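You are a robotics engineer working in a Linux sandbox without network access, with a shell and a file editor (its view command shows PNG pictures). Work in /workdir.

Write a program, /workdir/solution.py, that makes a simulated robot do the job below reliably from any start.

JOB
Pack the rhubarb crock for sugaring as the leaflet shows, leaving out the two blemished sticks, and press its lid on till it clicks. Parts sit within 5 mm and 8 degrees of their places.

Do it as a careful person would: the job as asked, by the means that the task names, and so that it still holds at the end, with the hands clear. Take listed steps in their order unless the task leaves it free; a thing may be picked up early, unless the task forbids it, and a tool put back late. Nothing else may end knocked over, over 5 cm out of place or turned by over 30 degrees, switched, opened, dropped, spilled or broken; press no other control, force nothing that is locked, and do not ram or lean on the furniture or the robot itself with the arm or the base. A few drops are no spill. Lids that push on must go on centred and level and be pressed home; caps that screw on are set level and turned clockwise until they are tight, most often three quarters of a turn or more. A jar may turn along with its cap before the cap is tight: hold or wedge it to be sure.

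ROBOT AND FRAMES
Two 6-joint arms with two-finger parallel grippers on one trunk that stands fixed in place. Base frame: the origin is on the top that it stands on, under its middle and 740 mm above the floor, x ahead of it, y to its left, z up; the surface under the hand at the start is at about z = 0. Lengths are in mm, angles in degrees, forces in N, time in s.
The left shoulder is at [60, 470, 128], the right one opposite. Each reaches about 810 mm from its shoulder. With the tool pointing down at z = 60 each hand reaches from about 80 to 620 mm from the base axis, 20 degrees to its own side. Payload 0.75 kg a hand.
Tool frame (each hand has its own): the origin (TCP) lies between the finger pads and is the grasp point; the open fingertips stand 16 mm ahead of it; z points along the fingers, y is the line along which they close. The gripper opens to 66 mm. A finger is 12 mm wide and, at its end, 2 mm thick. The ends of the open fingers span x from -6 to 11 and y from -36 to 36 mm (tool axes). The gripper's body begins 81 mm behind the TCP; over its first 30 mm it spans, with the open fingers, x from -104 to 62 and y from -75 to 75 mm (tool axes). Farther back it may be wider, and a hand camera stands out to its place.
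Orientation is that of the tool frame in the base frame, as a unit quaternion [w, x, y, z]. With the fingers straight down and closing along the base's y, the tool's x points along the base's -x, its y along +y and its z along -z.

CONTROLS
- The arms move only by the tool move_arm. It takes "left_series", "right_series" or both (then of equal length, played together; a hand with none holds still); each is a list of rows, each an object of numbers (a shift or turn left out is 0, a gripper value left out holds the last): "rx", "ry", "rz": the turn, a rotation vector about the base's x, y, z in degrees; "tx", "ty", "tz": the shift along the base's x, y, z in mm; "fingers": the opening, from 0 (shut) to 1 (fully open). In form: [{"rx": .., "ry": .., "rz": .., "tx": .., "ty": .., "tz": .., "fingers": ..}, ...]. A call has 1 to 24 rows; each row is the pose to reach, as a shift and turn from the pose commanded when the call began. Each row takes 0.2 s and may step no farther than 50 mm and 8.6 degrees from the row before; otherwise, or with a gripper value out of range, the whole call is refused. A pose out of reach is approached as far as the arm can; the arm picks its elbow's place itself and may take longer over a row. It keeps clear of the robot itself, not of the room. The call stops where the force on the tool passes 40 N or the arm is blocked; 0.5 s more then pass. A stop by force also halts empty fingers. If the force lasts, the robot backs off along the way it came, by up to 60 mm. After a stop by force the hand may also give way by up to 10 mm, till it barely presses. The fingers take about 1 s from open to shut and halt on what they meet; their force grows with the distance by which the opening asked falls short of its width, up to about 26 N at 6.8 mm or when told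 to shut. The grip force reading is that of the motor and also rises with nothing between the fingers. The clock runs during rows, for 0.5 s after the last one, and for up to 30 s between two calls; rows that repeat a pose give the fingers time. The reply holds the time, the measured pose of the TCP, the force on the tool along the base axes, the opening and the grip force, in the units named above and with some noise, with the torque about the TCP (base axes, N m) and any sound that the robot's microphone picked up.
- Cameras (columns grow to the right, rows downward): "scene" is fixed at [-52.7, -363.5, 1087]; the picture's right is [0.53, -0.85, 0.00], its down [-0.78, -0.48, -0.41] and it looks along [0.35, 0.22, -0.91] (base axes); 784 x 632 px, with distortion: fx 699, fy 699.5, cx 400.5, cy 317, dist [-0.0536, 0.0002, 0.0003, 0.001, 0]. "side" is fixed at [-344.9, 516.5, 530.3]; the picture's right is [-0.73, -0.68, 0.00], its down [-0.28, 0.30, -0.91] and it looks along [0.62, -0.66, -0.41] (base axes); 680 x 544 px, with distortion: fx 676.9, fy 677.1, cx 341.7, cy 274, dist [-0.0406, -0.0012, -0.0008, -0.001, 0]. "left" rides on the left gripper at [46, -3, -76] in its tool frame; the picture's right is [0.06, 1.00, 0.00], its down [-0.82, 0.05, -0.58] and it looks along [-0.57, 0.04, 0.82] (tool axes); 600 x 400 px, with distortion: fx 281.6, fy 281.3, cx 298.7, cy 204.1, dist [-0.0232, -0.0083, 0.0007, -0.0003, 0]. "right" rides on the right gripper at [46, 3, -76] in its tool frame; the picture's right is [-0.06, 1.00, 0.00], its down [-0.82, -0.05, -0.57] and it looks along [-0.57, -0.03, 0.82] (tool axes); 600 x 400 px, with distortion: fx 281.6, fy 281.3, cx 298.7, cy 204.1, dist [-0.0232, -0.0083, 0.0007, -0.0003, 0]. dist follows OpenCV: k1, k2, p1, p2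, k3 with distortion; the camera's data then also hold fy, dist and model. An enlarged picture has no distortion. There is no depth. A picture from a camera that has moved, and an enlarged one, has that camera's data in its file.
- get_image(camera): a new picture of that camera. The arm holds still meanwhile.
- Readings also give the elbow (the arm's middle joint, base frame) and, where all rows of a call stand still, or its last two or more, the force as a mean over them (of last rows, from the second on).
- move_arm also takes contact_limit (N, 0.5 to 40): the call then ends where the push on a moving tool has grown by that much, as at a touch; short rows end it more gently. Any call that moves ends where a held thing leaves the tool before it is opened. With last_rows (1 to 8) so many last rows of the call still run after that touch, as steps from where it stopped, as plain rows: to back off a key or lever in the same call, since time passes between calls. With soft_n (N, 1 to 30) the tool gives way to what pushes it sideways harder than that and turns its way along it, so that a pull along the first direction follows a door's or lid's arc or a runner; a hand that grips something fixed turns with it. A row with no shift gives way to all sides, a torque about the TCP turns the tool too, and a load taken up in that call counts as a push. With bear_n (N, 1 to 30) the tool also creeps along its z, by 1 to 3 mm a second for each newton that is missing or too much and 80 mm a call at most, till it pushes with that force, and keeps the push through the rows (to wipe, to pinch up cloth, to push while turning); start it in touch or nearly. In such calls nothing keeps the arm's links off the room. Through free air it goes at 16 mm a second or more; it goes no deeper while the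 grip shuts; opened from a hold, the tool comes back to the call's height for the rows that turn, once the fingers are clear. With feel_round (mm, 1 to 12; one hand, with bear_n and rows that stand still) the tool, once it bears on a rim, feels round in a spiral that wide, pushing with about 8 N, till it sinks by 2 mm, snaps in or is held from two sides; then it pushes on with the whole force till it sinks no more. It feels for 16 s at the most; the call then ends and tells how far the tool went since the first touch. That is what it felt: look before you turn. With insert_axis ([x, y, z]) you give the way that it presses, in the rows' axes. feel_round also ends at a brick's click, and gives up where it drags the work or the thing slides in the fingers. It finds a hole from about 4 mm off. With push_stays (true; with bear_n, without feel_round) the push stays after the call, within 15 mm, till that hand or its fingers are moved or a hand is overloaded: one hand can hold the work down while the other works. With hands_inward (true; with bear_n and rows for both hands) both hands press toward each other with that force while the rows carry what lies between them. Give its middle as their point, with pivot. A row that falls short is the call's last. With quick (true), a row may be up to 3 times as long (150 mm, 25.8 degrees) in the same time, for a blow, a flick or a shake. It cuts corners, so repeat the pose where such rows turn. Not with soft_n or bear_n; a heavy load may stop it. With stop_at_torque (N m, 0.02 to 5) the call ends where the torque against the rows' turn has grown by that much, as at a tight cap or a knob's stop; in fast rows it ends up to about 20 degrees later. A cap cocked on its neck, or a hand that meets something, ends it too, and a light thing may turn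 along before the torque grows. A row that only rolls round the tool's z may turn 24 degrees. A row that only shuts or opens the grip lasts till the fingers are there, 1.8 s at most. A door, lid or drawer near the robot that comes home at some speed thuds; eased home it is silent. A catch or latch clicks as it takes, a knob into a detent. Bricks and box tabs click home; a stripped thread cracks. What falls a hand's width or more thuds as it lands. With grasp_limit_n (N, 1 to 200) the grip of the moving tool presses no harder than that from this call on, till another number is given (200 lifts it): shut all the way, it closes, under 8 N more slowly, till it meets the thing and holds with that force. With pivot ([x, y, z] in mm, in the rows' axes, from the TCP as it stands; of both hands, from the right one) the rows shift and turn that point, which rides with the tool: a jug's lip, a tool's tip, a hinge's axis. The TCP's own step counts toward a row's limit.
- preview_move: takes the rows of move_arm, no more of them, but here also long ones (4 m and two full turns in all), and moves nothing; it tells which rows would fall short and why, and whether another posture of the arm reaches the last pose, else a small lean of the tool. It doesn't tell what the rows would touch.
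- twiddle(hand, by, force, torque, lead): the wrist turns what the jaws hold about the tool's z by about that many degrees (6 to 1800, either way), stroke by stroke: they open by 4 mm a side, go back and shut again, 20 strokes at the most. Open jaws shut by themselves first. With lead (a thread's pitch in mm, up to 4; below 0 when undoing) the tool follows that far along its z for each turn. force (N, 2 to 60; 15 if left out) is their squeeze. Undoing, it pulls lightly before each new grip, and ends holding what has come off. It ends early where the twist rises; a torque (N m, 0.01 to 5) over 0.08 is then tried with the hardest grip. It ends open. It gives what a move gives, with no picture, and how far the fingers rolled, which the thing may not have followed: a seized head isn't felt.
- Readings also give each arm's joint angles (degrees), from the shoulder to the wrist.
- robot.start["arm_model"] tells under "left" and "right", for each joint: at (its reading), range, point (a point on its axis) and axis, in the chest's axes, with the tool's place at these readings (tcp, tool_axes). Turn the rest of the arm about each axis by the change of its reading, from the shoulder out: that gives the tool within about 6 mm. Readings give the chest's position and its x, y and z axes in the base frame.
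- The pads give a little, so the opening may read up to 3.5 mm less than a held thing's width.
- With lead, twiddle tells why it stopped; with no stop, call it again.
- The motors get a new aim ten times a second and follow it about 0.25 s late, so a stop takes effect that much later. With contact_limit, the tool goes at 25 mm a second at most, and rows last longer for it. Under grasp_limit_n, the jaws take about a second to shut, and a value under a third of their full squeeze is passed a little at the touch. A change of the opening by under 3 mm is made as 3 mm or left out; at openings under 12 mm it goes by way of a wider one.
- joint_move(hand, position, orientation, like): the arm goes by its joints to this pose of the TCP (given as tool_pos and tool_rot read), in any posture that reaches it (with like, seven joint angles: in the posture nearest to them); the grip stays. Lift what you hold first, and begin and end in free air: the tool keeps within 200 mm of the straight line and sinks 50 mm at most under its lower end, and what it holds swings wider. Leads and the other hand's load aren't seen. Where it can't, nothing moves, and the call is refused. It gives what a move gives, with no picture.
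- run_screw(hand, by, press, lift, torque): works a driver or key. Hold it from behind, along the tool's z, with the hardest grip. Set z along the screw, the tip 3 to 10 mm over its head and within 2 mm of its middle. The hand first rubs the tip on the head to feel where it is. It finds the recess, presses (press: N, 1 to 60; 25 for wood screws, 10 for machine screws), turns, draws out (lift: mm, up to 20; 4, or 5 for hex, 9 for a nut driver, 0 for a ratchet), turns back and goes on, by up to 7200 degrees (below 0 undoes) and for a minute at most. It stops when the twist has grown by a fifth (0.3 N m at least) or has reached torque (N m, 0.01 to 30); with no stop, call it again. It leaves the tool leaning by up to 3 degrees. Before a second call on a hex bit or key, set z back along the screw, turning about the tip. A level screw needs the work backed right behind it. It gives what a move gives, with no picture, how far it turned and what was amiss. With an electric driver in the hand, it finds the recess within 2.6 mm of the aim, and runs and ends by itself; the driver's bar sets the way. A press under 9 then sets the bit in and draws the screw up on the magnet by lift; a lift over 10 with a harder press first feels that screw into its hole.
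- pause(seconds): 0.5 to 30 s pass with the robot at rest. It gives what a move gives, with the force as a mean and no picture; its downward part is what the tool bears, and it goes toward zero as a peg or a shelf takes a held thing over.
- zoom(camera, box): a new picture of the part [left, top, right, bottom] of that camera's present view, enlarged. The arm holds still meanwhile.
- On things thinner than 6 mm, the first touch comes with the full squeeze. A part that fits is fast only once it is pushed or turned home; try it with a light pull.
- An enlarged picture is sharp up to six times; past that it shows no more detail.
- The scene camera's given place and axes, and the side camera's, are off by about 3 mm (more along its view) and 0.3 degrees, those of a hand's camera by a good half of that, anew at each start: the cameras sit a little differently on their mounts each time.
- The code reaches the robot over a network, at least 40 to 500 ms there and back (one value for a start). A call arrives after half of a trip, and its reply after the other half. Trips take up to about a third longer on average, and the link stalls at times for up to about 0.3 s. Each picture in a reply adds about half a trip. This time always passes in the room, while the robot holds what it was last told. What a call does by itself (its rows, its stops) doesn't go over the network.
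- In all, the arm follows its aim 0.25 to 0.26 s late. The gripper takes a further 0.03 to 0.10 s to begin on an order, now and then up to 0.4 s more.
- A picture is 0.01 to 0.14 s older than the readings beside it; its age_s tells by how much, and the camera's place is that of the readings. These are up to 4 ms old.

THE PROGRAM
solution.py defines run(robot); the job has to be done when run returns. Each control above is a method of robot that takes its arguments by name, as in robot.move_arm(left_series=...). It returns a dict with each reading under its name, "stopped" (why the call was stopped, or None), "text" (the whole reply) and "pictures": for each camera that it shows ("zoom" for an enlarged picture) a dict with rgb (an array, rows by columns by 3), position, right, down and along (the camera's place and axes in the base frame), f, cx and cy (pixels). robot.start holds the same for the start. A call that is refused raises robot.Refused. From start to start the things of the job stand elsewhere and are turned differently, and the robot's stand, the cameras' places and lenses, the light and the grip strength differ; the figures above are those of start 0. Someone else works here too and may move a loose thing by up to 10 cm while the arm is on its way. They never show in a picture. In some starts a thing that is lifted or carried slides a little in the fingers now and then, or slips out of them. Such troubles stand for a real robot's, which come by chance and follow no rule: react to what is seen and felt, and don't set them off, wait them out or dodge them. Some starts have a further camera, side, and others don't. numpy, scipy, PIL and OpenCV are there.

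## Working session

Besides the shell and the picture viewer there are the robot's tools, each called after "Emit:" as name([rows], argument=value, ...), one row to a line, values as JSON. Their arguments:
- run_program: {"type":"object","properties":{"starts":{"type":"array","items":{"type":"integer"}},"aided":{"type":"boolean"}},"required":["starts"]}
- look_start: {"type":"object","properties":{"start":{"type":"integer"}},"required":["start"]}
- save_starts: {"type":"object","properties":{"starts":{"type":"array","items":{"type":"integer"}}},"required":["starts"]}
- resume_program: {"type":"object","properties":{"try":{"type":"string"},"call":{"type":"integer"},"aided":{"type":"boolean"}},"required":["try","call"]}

Start 0 reads:
time_s: 0.0
left_tool_pos: [331.0, 120.2, 223.1]
left_tool_rot: [-0.005, 0.003, 1.0, 0.006]
left_force: [0.1, -0.1, 0.1]
left_ft_torque: [-0.03, -0.03, -0.02]
left_width: 66.1
left_grasp_force: 0.1
left_joint angles: [52.2, 17.6, 0.0, 67.4, 0.0, 96.1, 51.9]
left_elbow: [150.0, 354.0, 395.8]
right_tool_pos: [298.9, -187.3, 259.8]
right_tool_rot: [-0.004, -0.003, 1.0, -0.004]
right_force: [0.5, 0.9, 0.6]
right_ft_torque: [-0.01, 0.02, 0.0]
right_width: 66.1
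right_grasp_force: 0.1
right_joint angles: [49.7, 2.9, 0.0, 80.5, 0.1, 97.4, 49.4]
right_elbow: [108.0, -413.0, 425.0]
chest position: [-0.0, -0.1, 128.0]
chest axes: [[1.0, 0.0004, 0.0], [-0.0004, 1.0, 0.0], [0.0, 0.0, 1.0]]
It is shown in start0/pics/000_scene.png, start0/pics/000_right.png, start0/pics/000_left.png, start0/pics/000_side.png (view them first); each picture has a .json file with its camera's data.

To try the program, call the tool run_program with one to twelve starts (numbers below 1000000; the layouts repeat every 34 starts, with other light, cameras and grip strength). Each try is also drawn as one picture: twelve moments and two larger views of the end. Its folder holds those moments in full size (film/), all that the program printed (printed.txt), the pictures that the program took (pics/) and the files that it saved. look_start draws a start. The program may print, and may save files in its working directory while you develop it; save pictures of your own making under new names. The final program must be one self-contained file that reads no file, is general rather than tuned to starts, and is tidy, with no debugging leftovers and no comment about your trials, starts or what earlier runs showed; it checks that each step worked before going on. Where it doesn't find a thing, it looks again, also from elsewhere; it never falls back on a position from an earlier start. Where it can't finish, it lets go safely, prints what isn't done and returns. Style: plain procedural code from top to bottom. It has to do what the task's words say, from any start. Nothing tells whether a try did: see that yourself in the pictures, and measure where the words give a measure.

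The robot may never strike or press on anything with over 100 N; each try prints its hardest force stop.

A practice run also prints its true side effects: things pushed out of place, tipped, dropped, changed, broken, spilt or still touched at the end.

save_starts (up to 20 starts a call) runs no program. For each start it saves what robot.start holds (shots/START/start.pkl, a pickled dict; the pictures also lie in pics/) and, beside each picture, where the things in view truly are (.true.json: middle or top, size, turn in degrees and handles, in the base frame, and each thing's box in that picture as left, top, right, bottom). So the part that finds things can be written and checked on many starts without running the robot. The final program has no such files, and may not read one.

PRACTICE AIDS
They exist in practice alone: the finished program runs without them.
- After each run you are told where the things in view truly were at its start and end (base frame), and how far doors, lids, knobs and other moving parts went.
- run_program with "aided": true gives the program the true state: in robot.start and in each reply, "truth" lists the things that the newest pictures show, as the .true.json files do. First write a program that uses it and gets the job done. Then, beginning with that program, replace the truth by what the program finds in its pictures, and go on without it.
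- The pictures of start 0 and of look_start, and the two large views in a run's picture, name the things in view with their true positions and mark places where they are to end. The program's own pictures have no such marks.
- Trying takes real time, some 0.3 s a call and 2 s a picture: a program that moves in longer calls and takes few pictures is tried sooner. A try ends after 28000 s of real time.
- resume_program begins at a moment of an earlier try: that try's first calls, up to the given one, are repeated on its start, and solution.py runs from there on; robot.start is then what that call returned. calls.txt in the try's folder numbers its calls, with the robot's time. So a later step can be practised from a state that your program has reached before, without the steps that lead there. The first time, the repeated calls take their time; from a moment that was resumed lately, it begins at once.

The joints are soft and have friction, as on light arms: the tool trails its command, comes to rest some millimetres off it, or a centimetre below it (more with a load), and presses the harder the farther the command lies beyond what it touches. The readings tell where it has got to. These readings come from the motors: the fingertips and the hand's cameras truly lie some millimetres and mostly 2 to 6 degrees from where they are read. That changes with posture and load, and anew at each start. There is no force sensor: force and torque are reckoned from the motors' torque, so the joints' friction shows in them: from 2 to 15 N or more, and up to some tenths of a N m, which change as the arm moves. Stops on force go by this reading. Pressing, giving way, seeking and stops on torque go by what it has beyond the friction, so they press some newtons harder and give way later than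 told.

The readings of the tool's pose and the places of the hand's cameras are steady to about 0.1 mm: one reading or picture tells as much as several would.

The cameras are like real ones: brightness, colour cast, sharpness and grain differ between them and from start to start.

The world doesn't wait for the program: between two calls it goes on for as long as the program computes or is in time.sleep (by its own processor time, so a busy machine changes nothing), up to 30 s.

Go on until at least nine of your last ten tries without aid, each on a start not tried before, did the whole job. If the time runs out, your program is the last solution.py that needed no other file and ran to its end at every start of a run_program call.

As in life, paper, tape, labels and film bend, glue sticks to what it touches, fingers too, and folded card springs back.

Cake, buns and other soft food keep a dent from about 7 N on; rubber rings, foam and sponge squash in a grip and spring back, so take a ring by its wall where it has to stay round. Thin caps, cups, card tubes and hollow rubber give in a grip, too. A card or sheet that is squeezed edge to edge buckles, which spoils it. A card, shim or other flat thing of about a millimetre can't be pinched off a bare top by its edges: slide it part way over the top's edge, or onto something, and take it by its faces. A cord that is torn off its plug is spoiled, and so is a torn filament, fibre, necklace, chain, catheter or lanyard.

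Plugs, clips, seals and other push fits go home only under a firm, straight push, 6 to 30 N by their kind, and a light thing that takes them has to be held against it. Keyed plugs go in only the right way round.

```bash
cd /workdir; ls -laR . | head -60; cat start0/pics/*.json; nproc; free -g; python3 -c "import cv2, scipy, numpy; print(cv2.__version__, scipy.__version__, numpy.__version__)"
```

```text
.:
total 16
drwxr-xr-x  4 agent agent 4096 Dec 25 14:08 .
drwxr-xr-x 22 root  root  4096 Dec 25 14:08 ..
drwxr-xr-x  2 agent agent 4096 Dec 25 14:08 pics
drwxr-xr-x  3 agent agent 4096 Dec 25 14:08 start0

./pics:
total 8
drwxr-xr-x 2 agent agent 4096 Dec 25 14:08 .
drwxr-xr-x 4 agent agent 4096 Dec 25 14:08 ..

./start0:
total 12
drwxr-xr-x 3 agent agent 4096 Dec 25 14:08 .
drwxr-xr-x 4 agent agent 4096 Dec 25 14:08 ..
drwxr-xr-x 2 agent agent 4096 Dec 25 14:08 pics

./start0/pics:
total 1764
drwxr-xr-x 2 agent agent   4096 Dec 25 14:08 .
drwxr-xr-x 3 agent agent   4096 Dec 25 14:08 ..
-rw-r--r-- 1 agent agent    275 Jan  1  1970 000_left.json
-rw-r--r-- 1 agent agent 278469 Jan  1  1970 000_left.png
-rw-r--r-- 1 agent agent    277 Jan  1  1970 000_right.json
-rw-r--r-- 1 agent agent 308811 Jan  1  1970 000_right.png
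-rw-r--r-- 1 agent agent    272 Jan  1  1970 000_scene.json
-rw-r--r-- 1 agent agent 685550 Jan  1  1970 000_scene.png
-rw-r--r-- 1 agent agent    275 Jan  1  1970 000_side.json
-rw-r--r-- 1 agent agent 502457 Jan  1  1970 000_side.png
{"position": [285.6, 117.5, 299.3], "right": [-0.0569, 0.9983, 0.0153], "down": [0.8224, 0.0381, 0.5676], "along": [0.5661, 0.0449, -0.8231], "f": 281.6, "cx": 298.7, "cy": 204.1, "fy": 281.3, "dist": [-0.0232, -0.0083, 0.0007, -0.0003, 0], "model": "radial", "age_s": 0.039}{"position": [254.0, -184.1, 336.3], "right": [0.0523, 0.9986, -0.0069], "down": [0.8219, -0.039, 0.5684], "along": [0.5673, -0.0355, -0.8228], "f": 281.6, "cx": 298.7, "cy": 204.1, "fy": 281.3, "dist": [-0.0232, -0.0083, 0.0007, -0.0003, 0], "model": "radial", "age_s": 0.028}{"position": [-52.7, -363.5, 1087.0], "right": [0.5253, -0.8509, 0.0], "down": [-0.7761, -0.4791, -0.41], "along": [0.3489, 0.2154, -0.9121], "f": 699.0, "cx": 400.5, "cy": 317.0, "fy": 699.5, "dist": [-0.0536, 0.0002, 0.0003, 0.001, 0], "model": "radial", "age_s": 0.042}{"position": [-344.9, 516.5, 530.3], "right": [-0.7293, -0.6841, 0.0], "down": [-0.2836, 0.3024, -0.91], "along": [0.6226, -0.6637, -0.4146], "f": 676.9, "cx": 341.7, "cy": 274.0, "fy": 677.1, "dist": [-0.0406, -0.0012, -0.0008, -0.001, 0], "model": "radial", "age_s": 0.024}2
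               total        used        free      shared  buff/cache   available
Mem:               3           0           3           0           0           3
Swap:              0           0           0
4.12.0 1.16.1 2.3.5
```

View /workdir/start0/pics/000_scene.png

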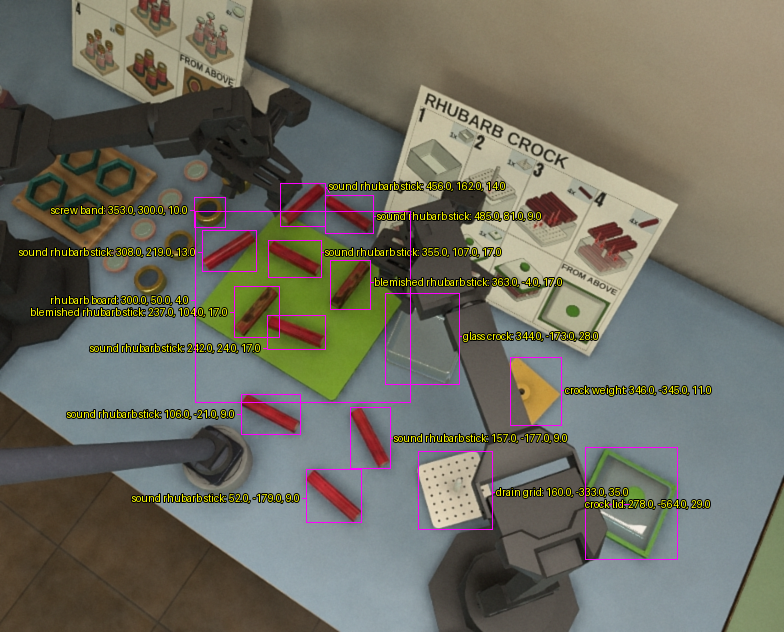

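View /workdir/start0/pics/000_right.png

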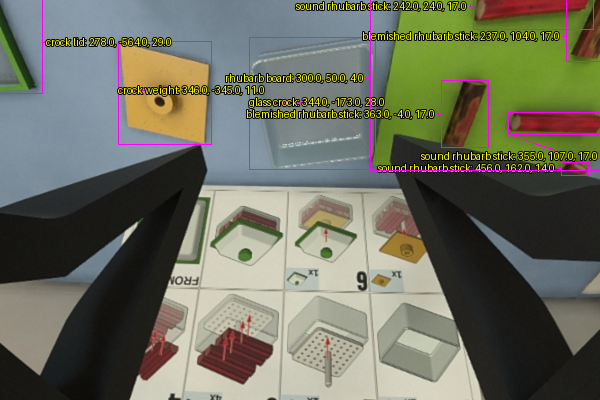

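View /workdir/start0/pics/000_left.png

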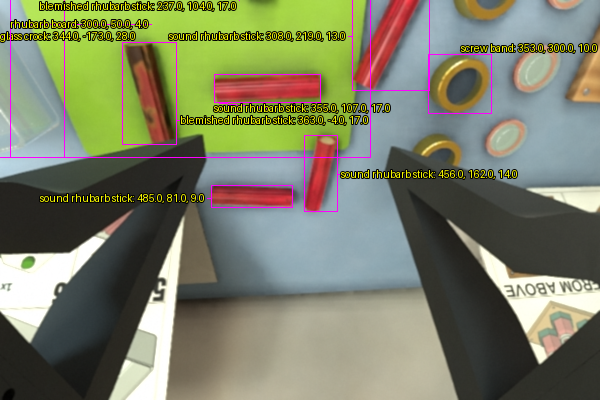

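View /workdir/start0/pics/000_side.png

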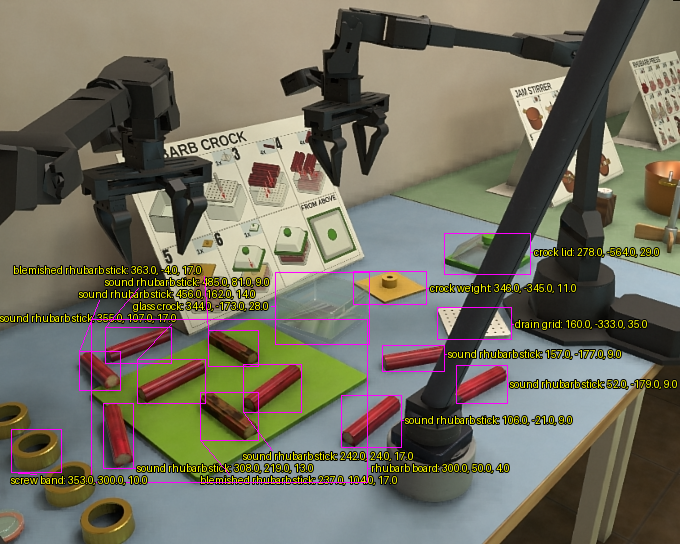

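Emit:
save_starts(starts=[0,1,2,3,4,5,6,7,8,9,10,11,12,13,14,15,16,17,18,19])

```text
shots/0: start.pkl, pics/000_scene.true.json, pics/000_right.true.json, pics/000_left.true.json, pics/000_side.true.json
shots/1: start.pkl, pics/000_scene.true.json, pics/000_right.true.json, pics/000_left.true.json, pics/000_side.true.json
shots/2: start.pkl, pics/000_scene.true.json, pics/000_right.true.json, pics/000_left.true.json, pics/000_side.true.json
shots/3: start.pkl, pics/000_scene.true.json, pics/000_right.true.json, pics/000_left.true.json, pics/000_side.true.json
shots/4: start.pkl, pics/000_scene.true.json, pics/000_right.true.json, pics/000_left.true.json, pics/000_side.true.json
shots/5: start.pkl, pics/000_scene.true.json, pics/000_right.true.json, pics/000_left.true.json, pics/000_side.true.json
shots/6: start.pkl, pics/000_scene.true.json, pics/000_right.true.json, pics/000_left.true.json, pics/000_side.true.json
shots/7: start.pkl, pics/000_scene.true.json, pics/000_right.true.json, pics/000_left.true.json, pics/000_side.true.json
shots/8: start.pkl, pics/000_scene.true.json, pics/000_right.true.json, pics/000_left.true.json, pics/000_side.true.json
shots/9: start.pkl, pics/000_scene.true.json, pics/000_right.true.json, pics/000_left.true.json, pics/000_side.true.json
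shots/10: start.pkl, pics/000_scene.true.json, pics/000_right.true.json, pics/000_left.true.json, pics/000_side.true.json
shots/11: start.pkl, pics/000_scene.true.json, pics/000_right.true.json, pics/000_left.true.json, pics/000_side.true.json
shots/12: start.pkl, pics/000_scene.true.json, pics/000_right.true.json, pics/000_left.true.json, pics/000_side.true.json
shots/13: start.pkl, pics/000_scene.true.json, pics/000_right.true.json, pics/000_left.true.json, pics/000_side.true.json
shots/14: start.pkl, pics/000_scene.true.json, pics/000_right.true.json, pics/000_left.true.json, pics/000_side.true.json
shots/15: start.pkl, pics/000_scene.true.json, pics/000_right.true.json, pics/000_left.true.json, pics/000_side.true.json
shots/16: start.pkl, pics/000_scene.true.json, pics/000_right.true.json, pics/000_left.true.json, pics/000_side.true.json
shots/17: start.pkl, pics/000_scene.true.json, pics/000_right.true.json, pics/000_left.true.json, pics/000_side.true.json
shots/18: start.pkl, pics/000_scene.true.json, pics/000_right.true.json, pics/000_left.true.json, pics/000_side.true.json
shots/19: start.pkl, pics/000_scene.true.json, pics/000_right.true.json, pics/000_left.true.json, pics/000_side.true.json
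```

```bash
cd /workdir; ls -R shots | head -40; cat shots/0/pics/*scene.true.json; python3 -c "
import pickle
s=pickle.load(open('shots/0/start.pkl','rb'))
for k,v in s.items():
    if k=='pictures':
        for c,p in v.items(): print(c,{a:(b if a!='rgb' else b.shape) for a,b in p.items()})
    else: print(k,':',v)
"
```

```text
shots:
0
1
10
11
12
13
14
15
16
17
18
19
2
3
4
5
6
7
8
9

shots/0:
pics
start.pkl

shots/0/pics:
000_left.json
000_left.png
000_left.true.json
000_right.json
000_right.png
000_right.true.json
000_scene.json
000_scene.png
000_scene.true.json
000_side.json
000_side.png
000_side.true.json

{"time_s": 0.0, "things": [{"name": "glass crock", "centre": [344.0, -173.0, 28.0], "size": [113.0, 113.0, 56.0], "yaw": 100.0, "tilt": 0, "foot_top_z": [0.0, 56.0], "box": [385, 293, 459, 384]}, {"name": "drain grid", "centre": [160.0, -333.0, 35.0], "size": [99.0, 99.0, 70.0], "yaw": -133.0, "tilt": 0, "foot_top_z": [0.0, 70.0], "box": [418, 451, 492, 529]}, {"name": "sound rhubarb stick", "centre": [355.0, 107.0, 17.0], "size": [97.0, 21.0, 18.0], "yaw": -88.0, "tilt": 0, "foot_top_z": [8.0, 26.0], "box": [268, 240, 321, 277]}, {"name": "sound rhubarb stick", "centre": [106.0, -21.0, 9.0], "size": [97.0, 21.0, 18.0], "yaw": -85.0, "tilt": 0, "foot_top_z": [0.0, 18.0], "box": [241, 394, 300, 434]}, {"name": "sound rhubarb stick", "centre": [157.0, -177.0, 9.0], "size": [97.0, 21.0, 18.0], "yaw": 60.0, "tilt": 0, "foot_top_z": [0.0, 18.0], "box": [350, 407, 390, 468]}, {"name": "sound rhubarb stick", "centre": [52.0, -179.0, 9.0], "size": [97.0, 21.0, 18.0], "yaw": -98.0, "tilt": 0, "foot_top_z": [0.0, 18.0], "box": [306, 469, 361, 522]}, {"name": "sound rhubarb stick", "centre": [456.0, 162.0, 14.0], "size": [97.0, 21.0, 18.0], "yaw": 173.0, "tilt": 6, "foot_top_z":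 [0.0, 28.0], "box": [280, 183, 325, 226]}, {"name": "sound rhubarb stick", "centre": [242.0, 24.0, 17.0], "size": [97.0, 21.0, 18.0], "yaw": -80.0, "tilt": 0, "foot_top_z": [8.0, 26.0], "box": [267, 315, 325, 349]}, {"name": "sound rhubarb stick", "centre": [308.0, 219.0, 13.0], "size": [97.0, 21.0, 18.0], "yaw": -23.0, "tilt": 9, "foot_top_z": [0.0, 27.0], "box": [202, 230, 256, 271]}, {"name": "sound rhubarb stick", "centre": [485.0, 81.0, 9.0], "size": [97.0, 21.0, 18.0], "yaw": -94.0, "tilt": 0, "foot_top_z": [0.0, 18.0], "box": [325, 195, 373, 233]}, {"name": "crock weight", "centre": [346.0, -345.0, 11.0], "size": [94.0, 94.0, 21.0], "yaw": 78.0, "tilt": 0, "foot_top_z": [0.0, 21.0], "box": [510, 357, 561, 425]}, {"name": "crock lid", "centre": [278.0, -564.0, 29.0], "size": [121.0, 121.0, 58.0], "yaw": 2.0, "tilt": 0, "foot_top_z": [0.0, 58.0], "box": [585, 447, 677, 559]}, {"name": "blemished rhubarb stick", "centre": [237.0, 104.0, 17.0], "size": [93.0, 21.0, 18.0], "yaw": -2.0, "tilt": 0, "foot_top_z": [8.0, 26.0], "box": [234, 286, 279, 337]}, {"name": "rhubarb board", "centre": [300.0, 50.0, 4.0], "size": [290.0, 250.0, 8.0], "yaw": -90.0, "tilt": 0, "foot_top_z": [0.0, 8.0], "box": [195, 211, 410, 402]}, {"name": "blemished rhubarb stick", "centre": [363.0, -4.0, 17.0], "size": [93.0, 21.0, 18.0], "yaw": -1.0, "tilt": 0, "foot_top_z": [8.0, 26.0], "box": [330, 260, 370, 309]}, {"name": "screw band", "centre": [353.0, 300.0, 10.0], "size": [51.0, 52.0, 20.0], "yaw": -90.0, "tilt": 0, "foot_top_z": [0.0, 21.0], "box": [194, 197, 225, 227]}]}stopped : None
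text : time_s: 0.0
left_tool_pos: [331.0, 120.2, 223.1]
left_tool_rot: [-0.005, 0.003, 1.0, 0.006]
left_force: [0.1, -0.1, 0.1]
left_ft_torque: [-0.03, -0.03, -0.02]
left_width: 66.1
left_grasp_force: 0.1
left_joint angles: [52.2, 17.6, 0.0, 67.4, 0.0, 96.1, 51.9]
left_elbow: [150.0, 354.0, 395.8]
right_tool_pos: [298.9, -187.3, 259.8]
right_tool_rot: [-0.004, -0.003, 1.0, -0.004]
right_force: [0.5, 0.9, 0.6]
right_ft_torque: [-0.01, 0.02, 0.0]
right_width: 66.1
right_grasp_force: 0.1
right_joint angles: [49.7, 2.9, 0.0, 80.5, 0.1, 97.4, 49.4]
right_elbow: [108.0, -413.0, 425.0]
chest position: [-0.0, -0.1, 128.0]
chest axes: [[1.0, 0.0004, 0.0], [-0.0004, 1.0, 0.0], [0.0, 0.0, 1.0]]
time_s : 0.0
left_tool_pos : [331.0, 120.2, 223.1]
left_tool_rot : [-0.005, 0.003, 1.0, 0.006]
left_force : [0.1, -0.1, 0.1]
left_ft_torque : [-0.03, -0.03, -0.02]
left_width : 66.1
left_grasp_force : 0.1
left_joint angles : [52.2, 17.6, 0.0, 67.4, 0.0, 96.1, 51.9]
left_elbow : [150.0, 354.0, 395.8]
right_tool_pos : [298.9, -187.3, 259.8]
right_tool_rot : [-0.004, -0.003, 1.0, -0.004]
right_force : [0.5, 0.9, 0.6]
right_ft_torque : [-0.01, 0.02, 0.0]
right_width : 66.1
right_grasp_force : 0.1
right_joint angles : [49.7, 2.9, 0.0, 80.5, 0.1, 97.4, 49.4]
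right_elbow : [108.0, -413.0, 425.0]
chest position : [-0.0, -0.1, 128.0]
chest axes : [[1.0, 0.0004, 0.0], [-0.0004, 1.0, 0.0], [0.0, 0.0, 1.0]]
scene {'position': array([ -52.7, -363.5, 1087. ]), 'right': array([ 0.5253, -0.8509,  0.    ]), 'down': array([-0.7761, -0.4791, -0.41  ]), 'along': array([ 0.3489,  0.2154, -0.9121]), 'f': 699.0, 'cx': 400.5, 'cy': 317.0, 'fy': 699.5, 'dist': array([-0.0536,  0.0002,  0.0003,  0.001 ,  0.    ]), 'model': 'radial', 'age_s': 0.042, 'rgb': (632, 784, 3)}
right {'position': array([ 254. , -184.1,  336.3]), 'right': array([ 0.0523,  0.9986, -0.0069]), 'down': array([ 0.8219, -0.039 ,  0.5684]), 'along': array([ 0.5673, -0.0355, -0.8228]), 'f': 281.6, 'cx': 298.7, 'cy': 204.1, 'fy': 281.3, 'dist': array([-0.0232, -0.0083,  0.0007, -0.0003,  0.    ]), 'model': 'radial', 'age_s': 0.028, 'rgb': (400, 600, 3)}
left {'position': array([285.6, 117.5, 299.3]), 'right': array([-0.0569,  0.9983,  0.0153]), 'down': array([0.8224, 0.0381, 0.5676]), 'along': array([ 0.5661,  0.0449, -0.8231]), 'f': 281.6, 'cx': 298.7, 'cy': 204.1, 'fy': 281.3, 'dist': array([-0.0232, -0.0083,  0.0007, -0.0003,  0.    ]), 'model': 'radial', 'age_s': 0.039, 'rgb': (400, 600, 3)}
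side {'position': array([-344.9,  516.5,  530.3]), 'right': array([-0.7293, -0.6841,  0.    ]), 'down': array([-0.2836,  0.3024, -0.91  ]), 'along': array([ 0.6226, -0.6637, -0.4146]), 'f': 676.9, 'cx': 341.7, 'cy': 274.0, 'fy': 677.1, 'dist': array([-0.0406, -0.0012, -0.0008, -0.001 ,  0.    ]), 'model': 'radial', 'age_s': 0.024, 'rgb': (544, 680, 3)}
arm_model : {'left': {'at': [52.21, 17.56, 0.0, 67.35, 0.05, 96.07, 51.85], 'range': [[-175.0, 175.0], [-104.0, 70.0], [0.0, 0.0], [2.0, 178.0], [-175.0, 175.0], [-105.0, 126.0], [-175.0, 175.0]], 'point': [[60.0, 470.0, -48.0], [60.0, 470.0, 0.0], [60.0, 470.0, 0.0], [150.3, 353.6, 268.1], [272.3, 196.2, 285.8], [333.4, 117.5, 294.7], [332.2, 118.8, 190.0]], 'axis': [[0.0, 0.0, -1.0], [0.7902, 0.6128, 0.0], [0.0, 0.0, 0.0], [0.7902, 0.6128, 0.0], [-0.6104, 0.7871, -0.0887], [0.7903, 0.6128, -0.0008], [0.0112, -0.0131, 0.9999]], 'slides': [False, False, False, False, False, False, False], 'tcp': [331.2, 120.1, 95.0], 'tool_axes': [[-0.9999, 0.0054, 0.0105], [0.0055, 0.9999, 0.013], [-0.0104, 0.0131, -0.9999]]}, 'right': {'at': [49.72, 2.87, 0.0, 80.49, 0.14, 97.36, 49.4], 'range': [[-175.0, 175.0], [-104.0, 70.0], [0.0, 0.0], [2.0, 178.0], [-175.0, 175.0], [-105.0, 126.0], [-175.0, 175.0]], 'point': [[60.0, -470.0, -48.0], [60.0, -470.0, 0.0], [60.0, -470.0, 0.0], [108.1, -413.2, 296.7], [236.6, -261.6, 319.8], [300.8, -185.8, 331.4], [299.7, -186.7, 226.7]], 'axis': [[0.0, 0.0, 1.0], [-0.763, 0.6465, 0.0], [0.0, 0.0, 0.0], [-0.763, 0.6465, 0.0], [0.6421, 0.7578, 0.1157], [-0.7631, 0.6462, 0.0024], [-0.0099, -0.0081, -0.9999]], 'slides': [False, False, False, False, False, False, False], 'tcp': [298.9, -187.4, 131.7], 'tool_axes': [[-0.9999, -0.0051, 0.0092], [-0.0051, 1.0, -0.008], [-0.0091, -0.0081, -0.9999]]}}
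```

Emit:
save_starts(starts=[20,21,22,23,24,25,26,27,28,29,30,31,32,33,34,35,36,37,38,39])

```text
shots/20: start.pkl, pics/000_scene.true.json, pics/000_right.true.json, pics/000_left.true.json, pics/000_side.true.json
shots/21: start.pkl, pics/000_scene.true.json, pics/000_right.true.json, pics/000_left.true.json, pics/000_side.true.json
shots/22: start.pkl, pics/000_scene.true.json, pics/000_right.true.json, pics/000_left.true.json, pics/000_side.true.json
shots/23: start.pkl, pics/000_scene.true.json, pics/000_right.true.json, pics/000_left.true.json, pics/000_side.true.json
shots/24: start.pkl, pics/000_scene.true.json, pics/000_right.true.json, pics/000_left.true.json, pics/000_side.true.json
shots/25: start.pkl, pics/000_scene.true.json, pics/000_right.true.json, pics/000_left.true.json, pics/000_side.true.json
shots/26: start.pkl, pics/000_scene.true.json, pics/000_right.true.json, pics/000_left.true.json, pics/000_side.true.json
shots/27: start.pkl, pics/000_scene.true.json, pics/000_right.true.json, pics/000_left.true.json, pics/000_side.true.json
shots/28: start.pkl, pics/000_scene.true.json, pics/000_right.true.json, pics/000_left.true.json, pics/000_side.true.json
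shots/29: start.pkl, pics/000_scene.true.json, pics/000_right.true.json, pics/000_left.true.json, pics/000_side.true.json
shots/30: start.pkl, pics/000_scene.true.json, pics/000_right.true.json, pics/000_left.true.json, pics/000_side.true.json
shots/31: start.pkl, pics/000_scene.true.json, pics/000_right.true.json, pics/000_left.true.json, pics/000_side.true.json
shots/32: start.pkl, pics/000_scene.true.json, pics/000_right.true.json, pics/000_left.true.json, pics/000_side.true.json
shots/33: start.pkl, pics/000_scene.true.json, pics/000_right.true.json, pics/000_left.true.json, pics/000_side.true.json
shots/34: start.pkl, pics/000_scene.true.json, pics/000_right.true.json, pics/000_left.true.json, pics/000_side.true.json
shots/35: start.pkl, pics/000_scene.true.json, pics/000_right.true.json, pics/000_left.true.json, pics/000_side.true.json
shots/36: start.pkl, pics/000_scene.true.json, pics/000_right.true.json, pics/000_left.true.json, pics/000_side.true.json
shots/37: start.pkl, pics/000_scene.true.json, pics/000_right.true.json, pics/000_left.true.json, pics/000_side.true.json
shots/38: start.pkl, pics/000_scene.true.json, pics/000_right.true.json, pics/000_left.true.json, pics/000_side.true.json
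shots/39: start.pkl, pics/000_scene.true.json, pics/000_right.true.json, pics/000_left.true.json, pics/000_side.true.json
```

```bash
cd /workdir; mkdir -p tmp; cat > tmp/mont.py <<'E'
import pickle,sys,numpy as np,cv2
def mont(ims,cols,s=1):
    h=max(i.shape[0] for i in ims);w=max(i.shape[1] for i in ims)
    rows=(len(ims)+cols-1)//cols
    o=np.zeros((rows*h,cols*w,3),np.uint8)
    for k,i in enumerate(ims): o[k//cols*h:k//cols*h+i.shape[0],k%cols*w:k%cols*w+i.shape[1]]=i
    return cv2.resize(o,None,fx=s,fy=s,interpolation=cv2.INTER_AREA) if s!=1 else o
if __name__=='__main__':
  for g in range(0,40,6):
    ims=[]
    for k in range(g,min(g+6,40)):
        s=pickle.load(open(f'shots/{k}/start.pkl','rb'))
        im=s['pictures']['scene']['rgb'][...,::-1].copy()
        cv2.putText(im,str(k)+(' side' if 'side' in s['pictures'] else ''),(10,30),0,1,(0,255,255),2)
        ims.append(im)
    cv2.imwrite(f'tmp/m{g}.png',mont(ims,3,0.85))
E
python3 tmp/mont.py
```

```text
(no output)
```

View /workdir/tmp/m0.png

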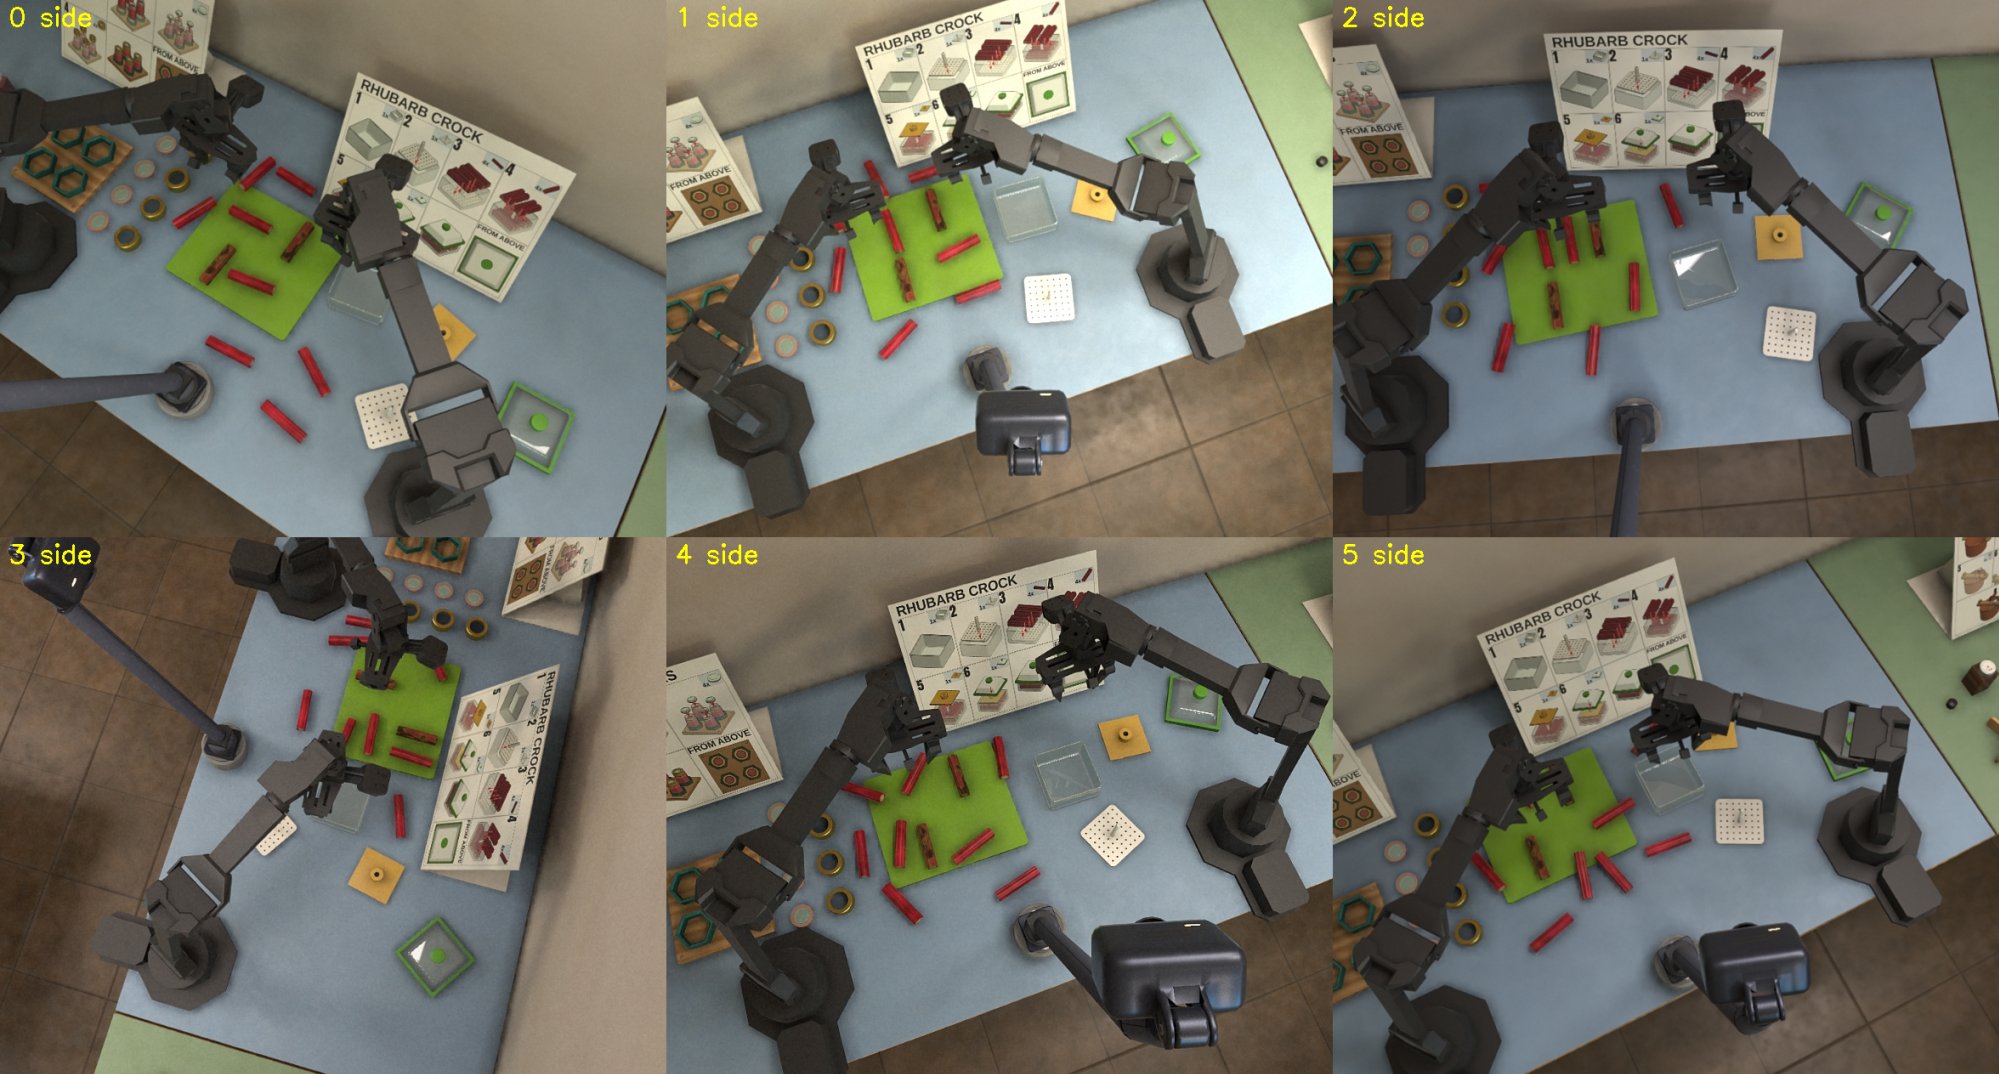

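```bash
cd /workdir; cat > tmp/tab.py <<'E'
import json,glob,pickle,numpy as np
for k in range(40):
    th={}
    for f in glob.glob(f'shots/{k}/pics/*.true.json'):
        for t in json.load(open(f))['things']:
            th[(t['name'],tuple(t['centre']))]=t
    s=pickle.load(open(f'shots/{k}/start.pkl','rb'))
    o=f'{k:2d} {"S" if "side" in s["pictures"] else "-"} '
    for n in ['glass crock','drain grid','crock weight','crock lid','rhubarb board']:
        for t in th.values():
            if t['name']==n: o+=f"{n.split()[1]} {t['centre'][0]:.0f},{t['centre'][1]:.0f},{t['yaw']:.0f} | "
    ss=[t for t in th.values() if t['name'].startswith('sound')]
    o+=f"n={len(ss)} "+str(np.round(s['pictures']['scene']['position']))
    print(o)
    if k<34: print('      ',' '.join(f"({t['centre'][0]:.0f},{t['centre'][1]:.0f},{t['centre'][2]:.0f};{t['yaw']:.0f})" for t in ss))
    if k==0 or k==7: print({(t['name'],tuple(t['size'])) for t in th.values()})
E
python3 tmp/tab.py
cat > solution.py <<'E'
import numpy as np, cv2
def run(robot):
    r=robot.move_arm(right_series=[dict(tx=-10*i,ty=-25*i,tz=5*i) for i in range(1,9)],left_series=[dict(tx=-5*i,ty=20*i,tz=5*i) for i in range(1,9)])
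    print(r['text'])
    print(r.keys(), r['pictures'].keys())
    r=robot.get_image(camera='scene')
    print(r['text'])
    for b in ([240,20,540,210],[245,50,385,130],[385,50,530,130],[255,120,395,200],[385,120,530,200]):
        r=robot.zoom(camera='scene',box=b)
        print(r['text'], {k:(v if k!='rgb' else v.shape) for k,v in r['pictures']['zoom'].items()})
    for b in ([380,270,490,370],[490,350,590,440],[475,240,575,320],[590,200,700,300]):
        r=robot.zoom(camera='scene',box=b)
    r=robot.get_image(camera='side')
E
```

```text
 0 S crock 344,-173,100 | grid 160,-333,-133 | weight 346,-345,78 | lid 278,-564,2 | board 300,50,-90 | n=8 [ -53. -364. 1087.]
       (355,107,17;-88) (106,-21,9;-85) (157,-177,9;60) (52,-179,9;-98) (456,162,14;173) (242,24,17;-80) (308,219,13;-23) (485,81,9;-94)
{('crock lid', (121.0, 121.0, 58.0)), ('screw band', (51.0, 52.0, 20.0)), ('blemished rhubarb stick', (93.0, 21.0, 18.0)), ('rhubarb board', (290.0, 250.0, 8.0)), ('sound rhubarb stick', (97.0, 21.0, 18.0)), ('drain grid', (99.0, 99.0, 70.0)), ('glass crock', (113.0, 113.0, 56.0)), ('crock weight', (94.0, 94.0, 21.0))}
 1 S crock 296,-185,87 | grid 103,-171,-14 | weight 281,-346,147 | lid 342,-529,12 | board 300,50,-90 | n=8 [-122.   11. 1437.]
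       (163,-34,13;92) (124,155,9;-61) (348,98,17;-177) (266,-24,17;-80) (306,233,9;157) (433,213,13;10) (471,97,13;9) (454,-20,9;92)
 2 S crock 278,-151,-77 | grid 150,-316,78 | weight 350,-317,-92 | lid 372,-524,-35 | board 311,103,-82 | n=8 [  53.  -68. 1146.]
       (165,254,14;162) (266,-13,17;-2) (147,76,13;171) (504,251,9;-88) (360,261,16;-36) (366,165,17;11) (373,112,17;7) (433,-101,9;16)
 3 S crock 289,-55,-93 | grid 143,-147,-123 | weight 406,-189,-102 | lid 571,-323,145 | board 350,200,-90 | n=8 [ 381. -397. 1456.]
       (200,335,14;-169) (422,-47,9;108) (255,94,17;-97) (146,138,9;96) (312,120,17;94) (412,336,17;125) (226,395,9;4) (413,92,17;-3)
 4 S crock 281,-167,-91 | grid 134,-214,112 | weight 333,-328,-6 | lid 359,-513,-31 | board 300,100,-90 | n=8 [-110.  112. 1110.]
       (142,236,13;-154) (397,249,17;50) (205,66,17;-70) (259,204,17;-18) (104,6,9;104) (268,285,9;172) (398,133,17;-42) (373,-54,15;170)
 5 S crock 349,-148,-90 | grid 209,-242,63 | weight 423,-292,-111 | lid 253,-534,-96 | board 382,115,-90 | n=8 [-170.  100. 1368.]
       (165,201,9;106) (222,41,14;-164) (473,156,17;-151) (228,-85,9;-95) (242,99,15;-14) (470,-153,9;-62) (335,271,15;-163) (338,-11,17;-81)
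 6 S crock 311,-116,-92 | grid 148,-138,-105 | weight 378,-275,107 | lid 350,-446,147 | board 313,148,-88 | n=8 [-177. -214. 1410.]
       (258,303,15;-128) (149,136,14;7) (115,-9,9;136) (239,118,17;-72) (397,341,9;177) (541,212,9;3) (375,150,17;2) (436,-25,14;-80)
 7 S crock 94,-112,-83 | grid 153,-275,-163 | weight 355,-342,175 | lid 347,-537,-60 | board 317,108,-90 | n=8 [ 194.  -32. 1168.]
       (135,21,9;-52) (305,-192,9;167) (366,237,17;-114) (409,-135,9;177) (422,92,17;174) (109,201,9;-137) (449,148,16;-4) (364,-34,17;62)
{('crock lid', (121.0, 121.0, 58.0)), ('rhubarb crock leaflet', (420.0, 193.0, 265.0)), ('blemished rhubarb stick', (93.0, 21.0, 18.0)), ('rhubarb board', (290.0, 250.0, 8.0)), ('sound rhubarb stick', (97.0, 21.0, 18.0)), ('drain grid', (99.0, 99.0, 70.0)), ('glass crock', (113.0, 113.0, 56.0)), ('crock weight', (94.0, 94.0, 21.0))}
 8 S crock 233,-123,-14 | grid 180,-301,-148 | weight 396,-222,-99 | lid 395,-402,110 | board 350,150,-90 | n=8 [-144.  -31. 1401.]
       (228,311,9;-127) (327,64,17;-82) (117,12,9;-51) (441,144,17;-173) (413,258,17;0) (588,299,9;-28) (398,-104,9;-43) (492,13,9;-96)
 9 S crock 368,-112,176 | grid 89,-160,-169 | weight 365,-316,-157 | lid 417,-511,47 | board 279,116,-86 | n=8 [ 483. -126. 1134.]
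       (150,256,17;-49) (495,277,9;171) (143,49,14;-105) (241,-188,9;123) (469,147,9;-94) (340,211,17;87) (342,120,17;3) (370,-11,17;171)
10 S crock 267,-142,-171 | grid 188,-328,-97 | weight 340,-278,-76 | lid 374,-472,121 | board 275,96,-85 | n=8 [   8. -211. 1136.]
       (478,237,9;-165) (393,-147,9;-93) (187,53,17;-166) (167,-34,17;-1) (309,121,17;-124) (395,-17,17;-135) (138,246,15;-53) (106,-159,9;135)
11 S crock 359,-49,-89 | grid 426,-423,104 | weight 465,-262,-171 | lid 197,-292,-21 | board 350,200,-90 | n=8 [ -90.  198. 1108.]
       (478,371,9;162) (109,131,9;-75) (224,-95,9;-168) (218,-7,9;175) (244,122,17;118) (395,20,9;180) (159,260,9;179) (418,-157,9;-152)
12 S crock 198,-310,51 | grid 399,-529,97 | weight 425,-390,29 | lid 242,-555,95 | board 332,2,-89 | n=8 [ -96.  169. 1416.]
       (268,137,17;165) (124,197,9;-140) (191,-62,15;-6) (320,-269,9;104) (392,111,17;2) (493,23,9;81) (415,163,12;4) (464,-169,14;-36)
13 S crock 353,-139,-14 | grid 199,-169,-1 | weight 367,-321,-138 | lid 245,-527,145 | board 350,100,-90 | n=8 [ -91. -333. 1447.]
       (275,246,17;105) (460,-134,9;-91) (192,231,9;93) (285,57,17;107) (153,81,9;-75) (500,98,9;-105) (413,272,13;152) (413,-8,17;-3)
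14 S crock 348,-32,-90 | grid 176,-97,-126 | weight 366,-217,-81 | lid 161,-308,179 | board 387,207,-93 | n=8 [  83.   -7. 1134.]
       (327,151,17;-112) (168,13,9;-170) (231,158,14;-173) (472,-51,9;1) (488,389,9;1) (475,303,17;-99) (321,351,17;121) (444,73,17;166)
15 S crock 289,-142,-88 | grid 114,-157,151 | weight 422,-187,-6 | lid 234,-378,-91 | board 300,150,-90 | n=8 [  59.   30. 1066.]
       (81,114,9;-61) (237,150,17;4) (145,308,14;-52) (405,-66,9;114) (396,145,17;-167) (214,1,16;-25) (282,298,17;95) (382,258,17;-173)
16 S crock 381,-182,64 | grid 148,-273,77 | weight 385,-387,30 | lid 225,-596,-34 | board 339,71,-90 | n=8 [-299. -271. 1389.]
       (402,123,17;-107) (289,45,17;-147) (86,-127,9;-38) (246,-400,9;174) (254,222,16;-151) (324,-42,17;-176) (419,229,14;164) (228,-134,9;-148)
17 S crock 314,-159,176 | grid 133,-226,-85 | weight 387,-330,-61 | lid 296,-512,179 | board 331,104,-88 | n=8 [  43.   53. 1082.]
       (234,251,16;112) (196,91,16;175) (269,48,17;-1) (171,-28,9;84) (455,-157,9;-151) (378,123,17;137) (392,284,9;-179) (347,-58,14;-163)
18 S crock 281,-165,-17 | grid 218,-368,179 | weight 436,-279,-55 | lid 378,-486,-96 | board 378,119,-86 | n=8 [  41. -272. 1096.]
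       (555,178,9;-51) (140,-113,9;-118) (264,110,17;-16) (356,-22,17;97) (337,249,17;66) (210,218,14;-4) (292,22,17;105) (483,-50,14;-57)
19 S crock 351,-175,-92 | grid 278,-347,-77 | weight 452,-348,96 | lid 352,-582,170 | board 350,50,-90 | n=8 [ -28. -131. 1080.]
       (503,72,14;176) (397,75,17;-53) (184,-152,9;91) (73,-9,9;-95) (393,228,9;171) (461,-179,9;72) (109,178,9;161) (413,-58,17;-3)
20 S crock 340,-136,-85 | grid 184,-271,86 | weight 397,-274,-15 | lid 260,-514,-157 | board 350,100,-90 | n=8 [-117.  -99. 1090.]
       (137,-19,9;-93) (182,-133,9;153) (278,4,17;63) (88,169,9;56) (329,258,15;157) (482,135,16;-57) (459,256,16;-123) (443,-78,14;104)
21 S crock 341,-201,-90 | grid 137,-245,-177 | weight 467,-299,179 | lid 265,-495,-176 | board 350,100,-90 | n=8 [ 245.  -61. 1113.]
       (276,272,9;175) (308,-74,9;23) (72,122,9;-49) (167,-115,9;-82) (452,271,13;25) (502,120,9;-78) (469,-65,9;-148) (463,-160,9;139)
22 S crock 328,-246,-95 | grid 232,-438,11 | weight 387,-417,-21 | lid 426,-617,75 | board 306,6,-91 | n=8 [  66. -243. 1152.]
       (280,135,17;56) (226,-88,17;-80) (187,-172,9;163) (155,-270,9;-133) (498,153,9;-77) (361,94,17;109) (369,5,17;-1) (411,-140,17;160)
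23 S crock 156,-140,-105 | grid 206,-334,-73 | weight 377,-221,96 | lid 357,-499,39 | board 300,100,-90 | n=8 [ -18. -160. 1151.]
       (237,208,17;3) (132,53,13;10) (173,-9,17;-164) (348,-93,9;-21) (226,288,9;12) (456,222,9;-92) (336,96,17;12) (405,-342,9;20)
24 S crock 277,-70,105 | grid 141,-300,-168 | weight 440,-165,36 | lid 419,-381,61 | board 350,200,-90 | n=8 [  57.   92. 1092.]
       (204,346,14;119) (287,200,17;4) (94,28,9;-104) (543,290,9;73) (432,335,17;-134) (281,91,17;-177) (315,32,9;180) (475,-21,9;114)
25 S crock 316,-156,-109 | grid 397,-471,-154 | weight 458,-294,-101 | lid 150,-305,162 | board 350,100,-90 | n=8 [ 172. -135. 1124.]
       (315,289,9;-178) (179,-130,9;135) (150,154,9;77) (139,1,9;-60) (555,222,9;48) (413,154,17;3) (329,104,17;-173) (459,-120,9;-133)
26 S crock 194,-203,66 | grid 216,-376,-26 | weight 244,-533,-83 | lid 384,-371,161 | board 291,55,-89 | n=8 [ 218. -298. 1086.]
       (109,160,9;-116) (242,20,17;-117) (74,-90,9;68) (241,-75,17;9) (449,116,9;-91) (374,-173,9;-131) (373,135,17;68) (356,-52,17;-2)
27 S crock 199,-238,95 | grid 296,-404,11 | weight 465,-429,-6 | lid 390,-585,120 | n=8 [ -20.  204. 1162.]
       (287,108,17;3) (287,0,17;4) (307,-108,17;-127) (202,-123,15;168) (446,89,17;126) (309,176,9;-167) (572,49,9;-1) (446,-282,9;-148)
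28 S crock 288,-193,-92 | grid 182,-348,-33 | weight 359,-343,-108 | lid 341,-558,110 | board 277,61,-80 | n=8 [ -61. -151. 1128.]
       (104,147,14;-152) (150,-206,9;-166) (224,32,17;119) (371,-35,17;177) (261,-123,11;5) (125,13,14;-6) (392,-175,9;79) (350,216,17;-152)
29 S crock 318,-112,-93 | grid 165,-313,152 | weight 373,-288,-58 | lid 390,-510,-161 | board 329,141,-87 | n=8 [  -4. -140. 1073.]
       (144,-70,9;-114) (266,138,17;6) (268,84,17;0) (310,5,17;-28) (349,274,17;18) (568,182,9;-57) (502,19,9;93) (438,-109,9;-53)
30 S crock 173,-265,-175 | grid 242,-435,-112 | weight 474,-420,-91 | lid 270,-602,-51 | board 378,12,-85 | n=8 [  20. -495. 1114.]
       (142,155,9;95) (475,212,9;-165) (329,-202,9;27) (270,-87,17;-165) (432,19,17;-155) (436,71,17;8) (116,-67,9;-51) (375,-315,9;167)
31 S crock 341,-204,-91 | grid 218,-347,-110 | weight 416,-339,-86 | lid 334,-515,31 | board 326,57,-90 | n=8 [  88.  -72. 1136.]
       (228,209,16;114) (202,-172,9;172) (295,-114,9;179) (496,72,9;-110) (464,246,9;178) (187,-25,14;76) (397,163,17;-135) (476,-219,9;-122)
32 S crock 385,-179,-97 | grid 238,-356,-76 | weight 418,-364,28 | lid 301,-595,-180 | board 359,86,-94 | n=8 [-199.  -75. 1401.]
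       (96,189,9;96) (296,90,17;0) (182,-192,9;-166) (222,-78,14;-126) (428,190,17;-3) (462,146,17;0) (436,262,9;178) (317,220,17;148)
33 S crock 345,-195,-90 | grid 291,-361,85 | weight 465,-285,-90 | lid 432,-574,59 | board 329,63,-85 | n=8 [  22. -174. 1145.]
       (175,178,15;-34) (266,58,17;8) (270,4,17;2) (499,-11,9;-99) (402,117,17;-20) (492,-158,9;87) (192,-68,14;-36) (196,-177,9;125)
34 S crock 344,-173,100 | grid 160,-333,-133 | weight 346,-346,77 | lid 278,-564,2 | board 300,50,-90 | n=8 [ -48. -240. 1102.]
35 S crock 296,-185,87 | grid 103,-171,-14 | weight 282,-346,147 | lid 342,-529,12 | board 300,50,-90 | n=8 [ -34.  -32. 1101.]
36 S crock 278,-151,-77 | grid 150,-316,78 | weight 350,-317,-92 | lid 372,-524,-35 | board 311,103,-82 | n=8 [  41. -225. 1144.]
37 S crock 289,-55,-93 | grid 143,-147,-123 | weight 406,-189,-102 | lid 571,-323,145 | board 350,200,-90 | n=8 [ 607.   23. 1132.]
38 S crock 281,-167,-91 | grid 134,-214,112 | weight 333,-328,-6 | lid 359,-513,-31 | board 300,100,-90 | n=8 [-164.  -23. 1120.]
39 S crock 349,-148,-90 | grid 209,-242,63 | weight 423,-292,-111 | lid 253,-534,-96 | board 382,115,-90 | n=8 [  56.  -82. 1093.]
```

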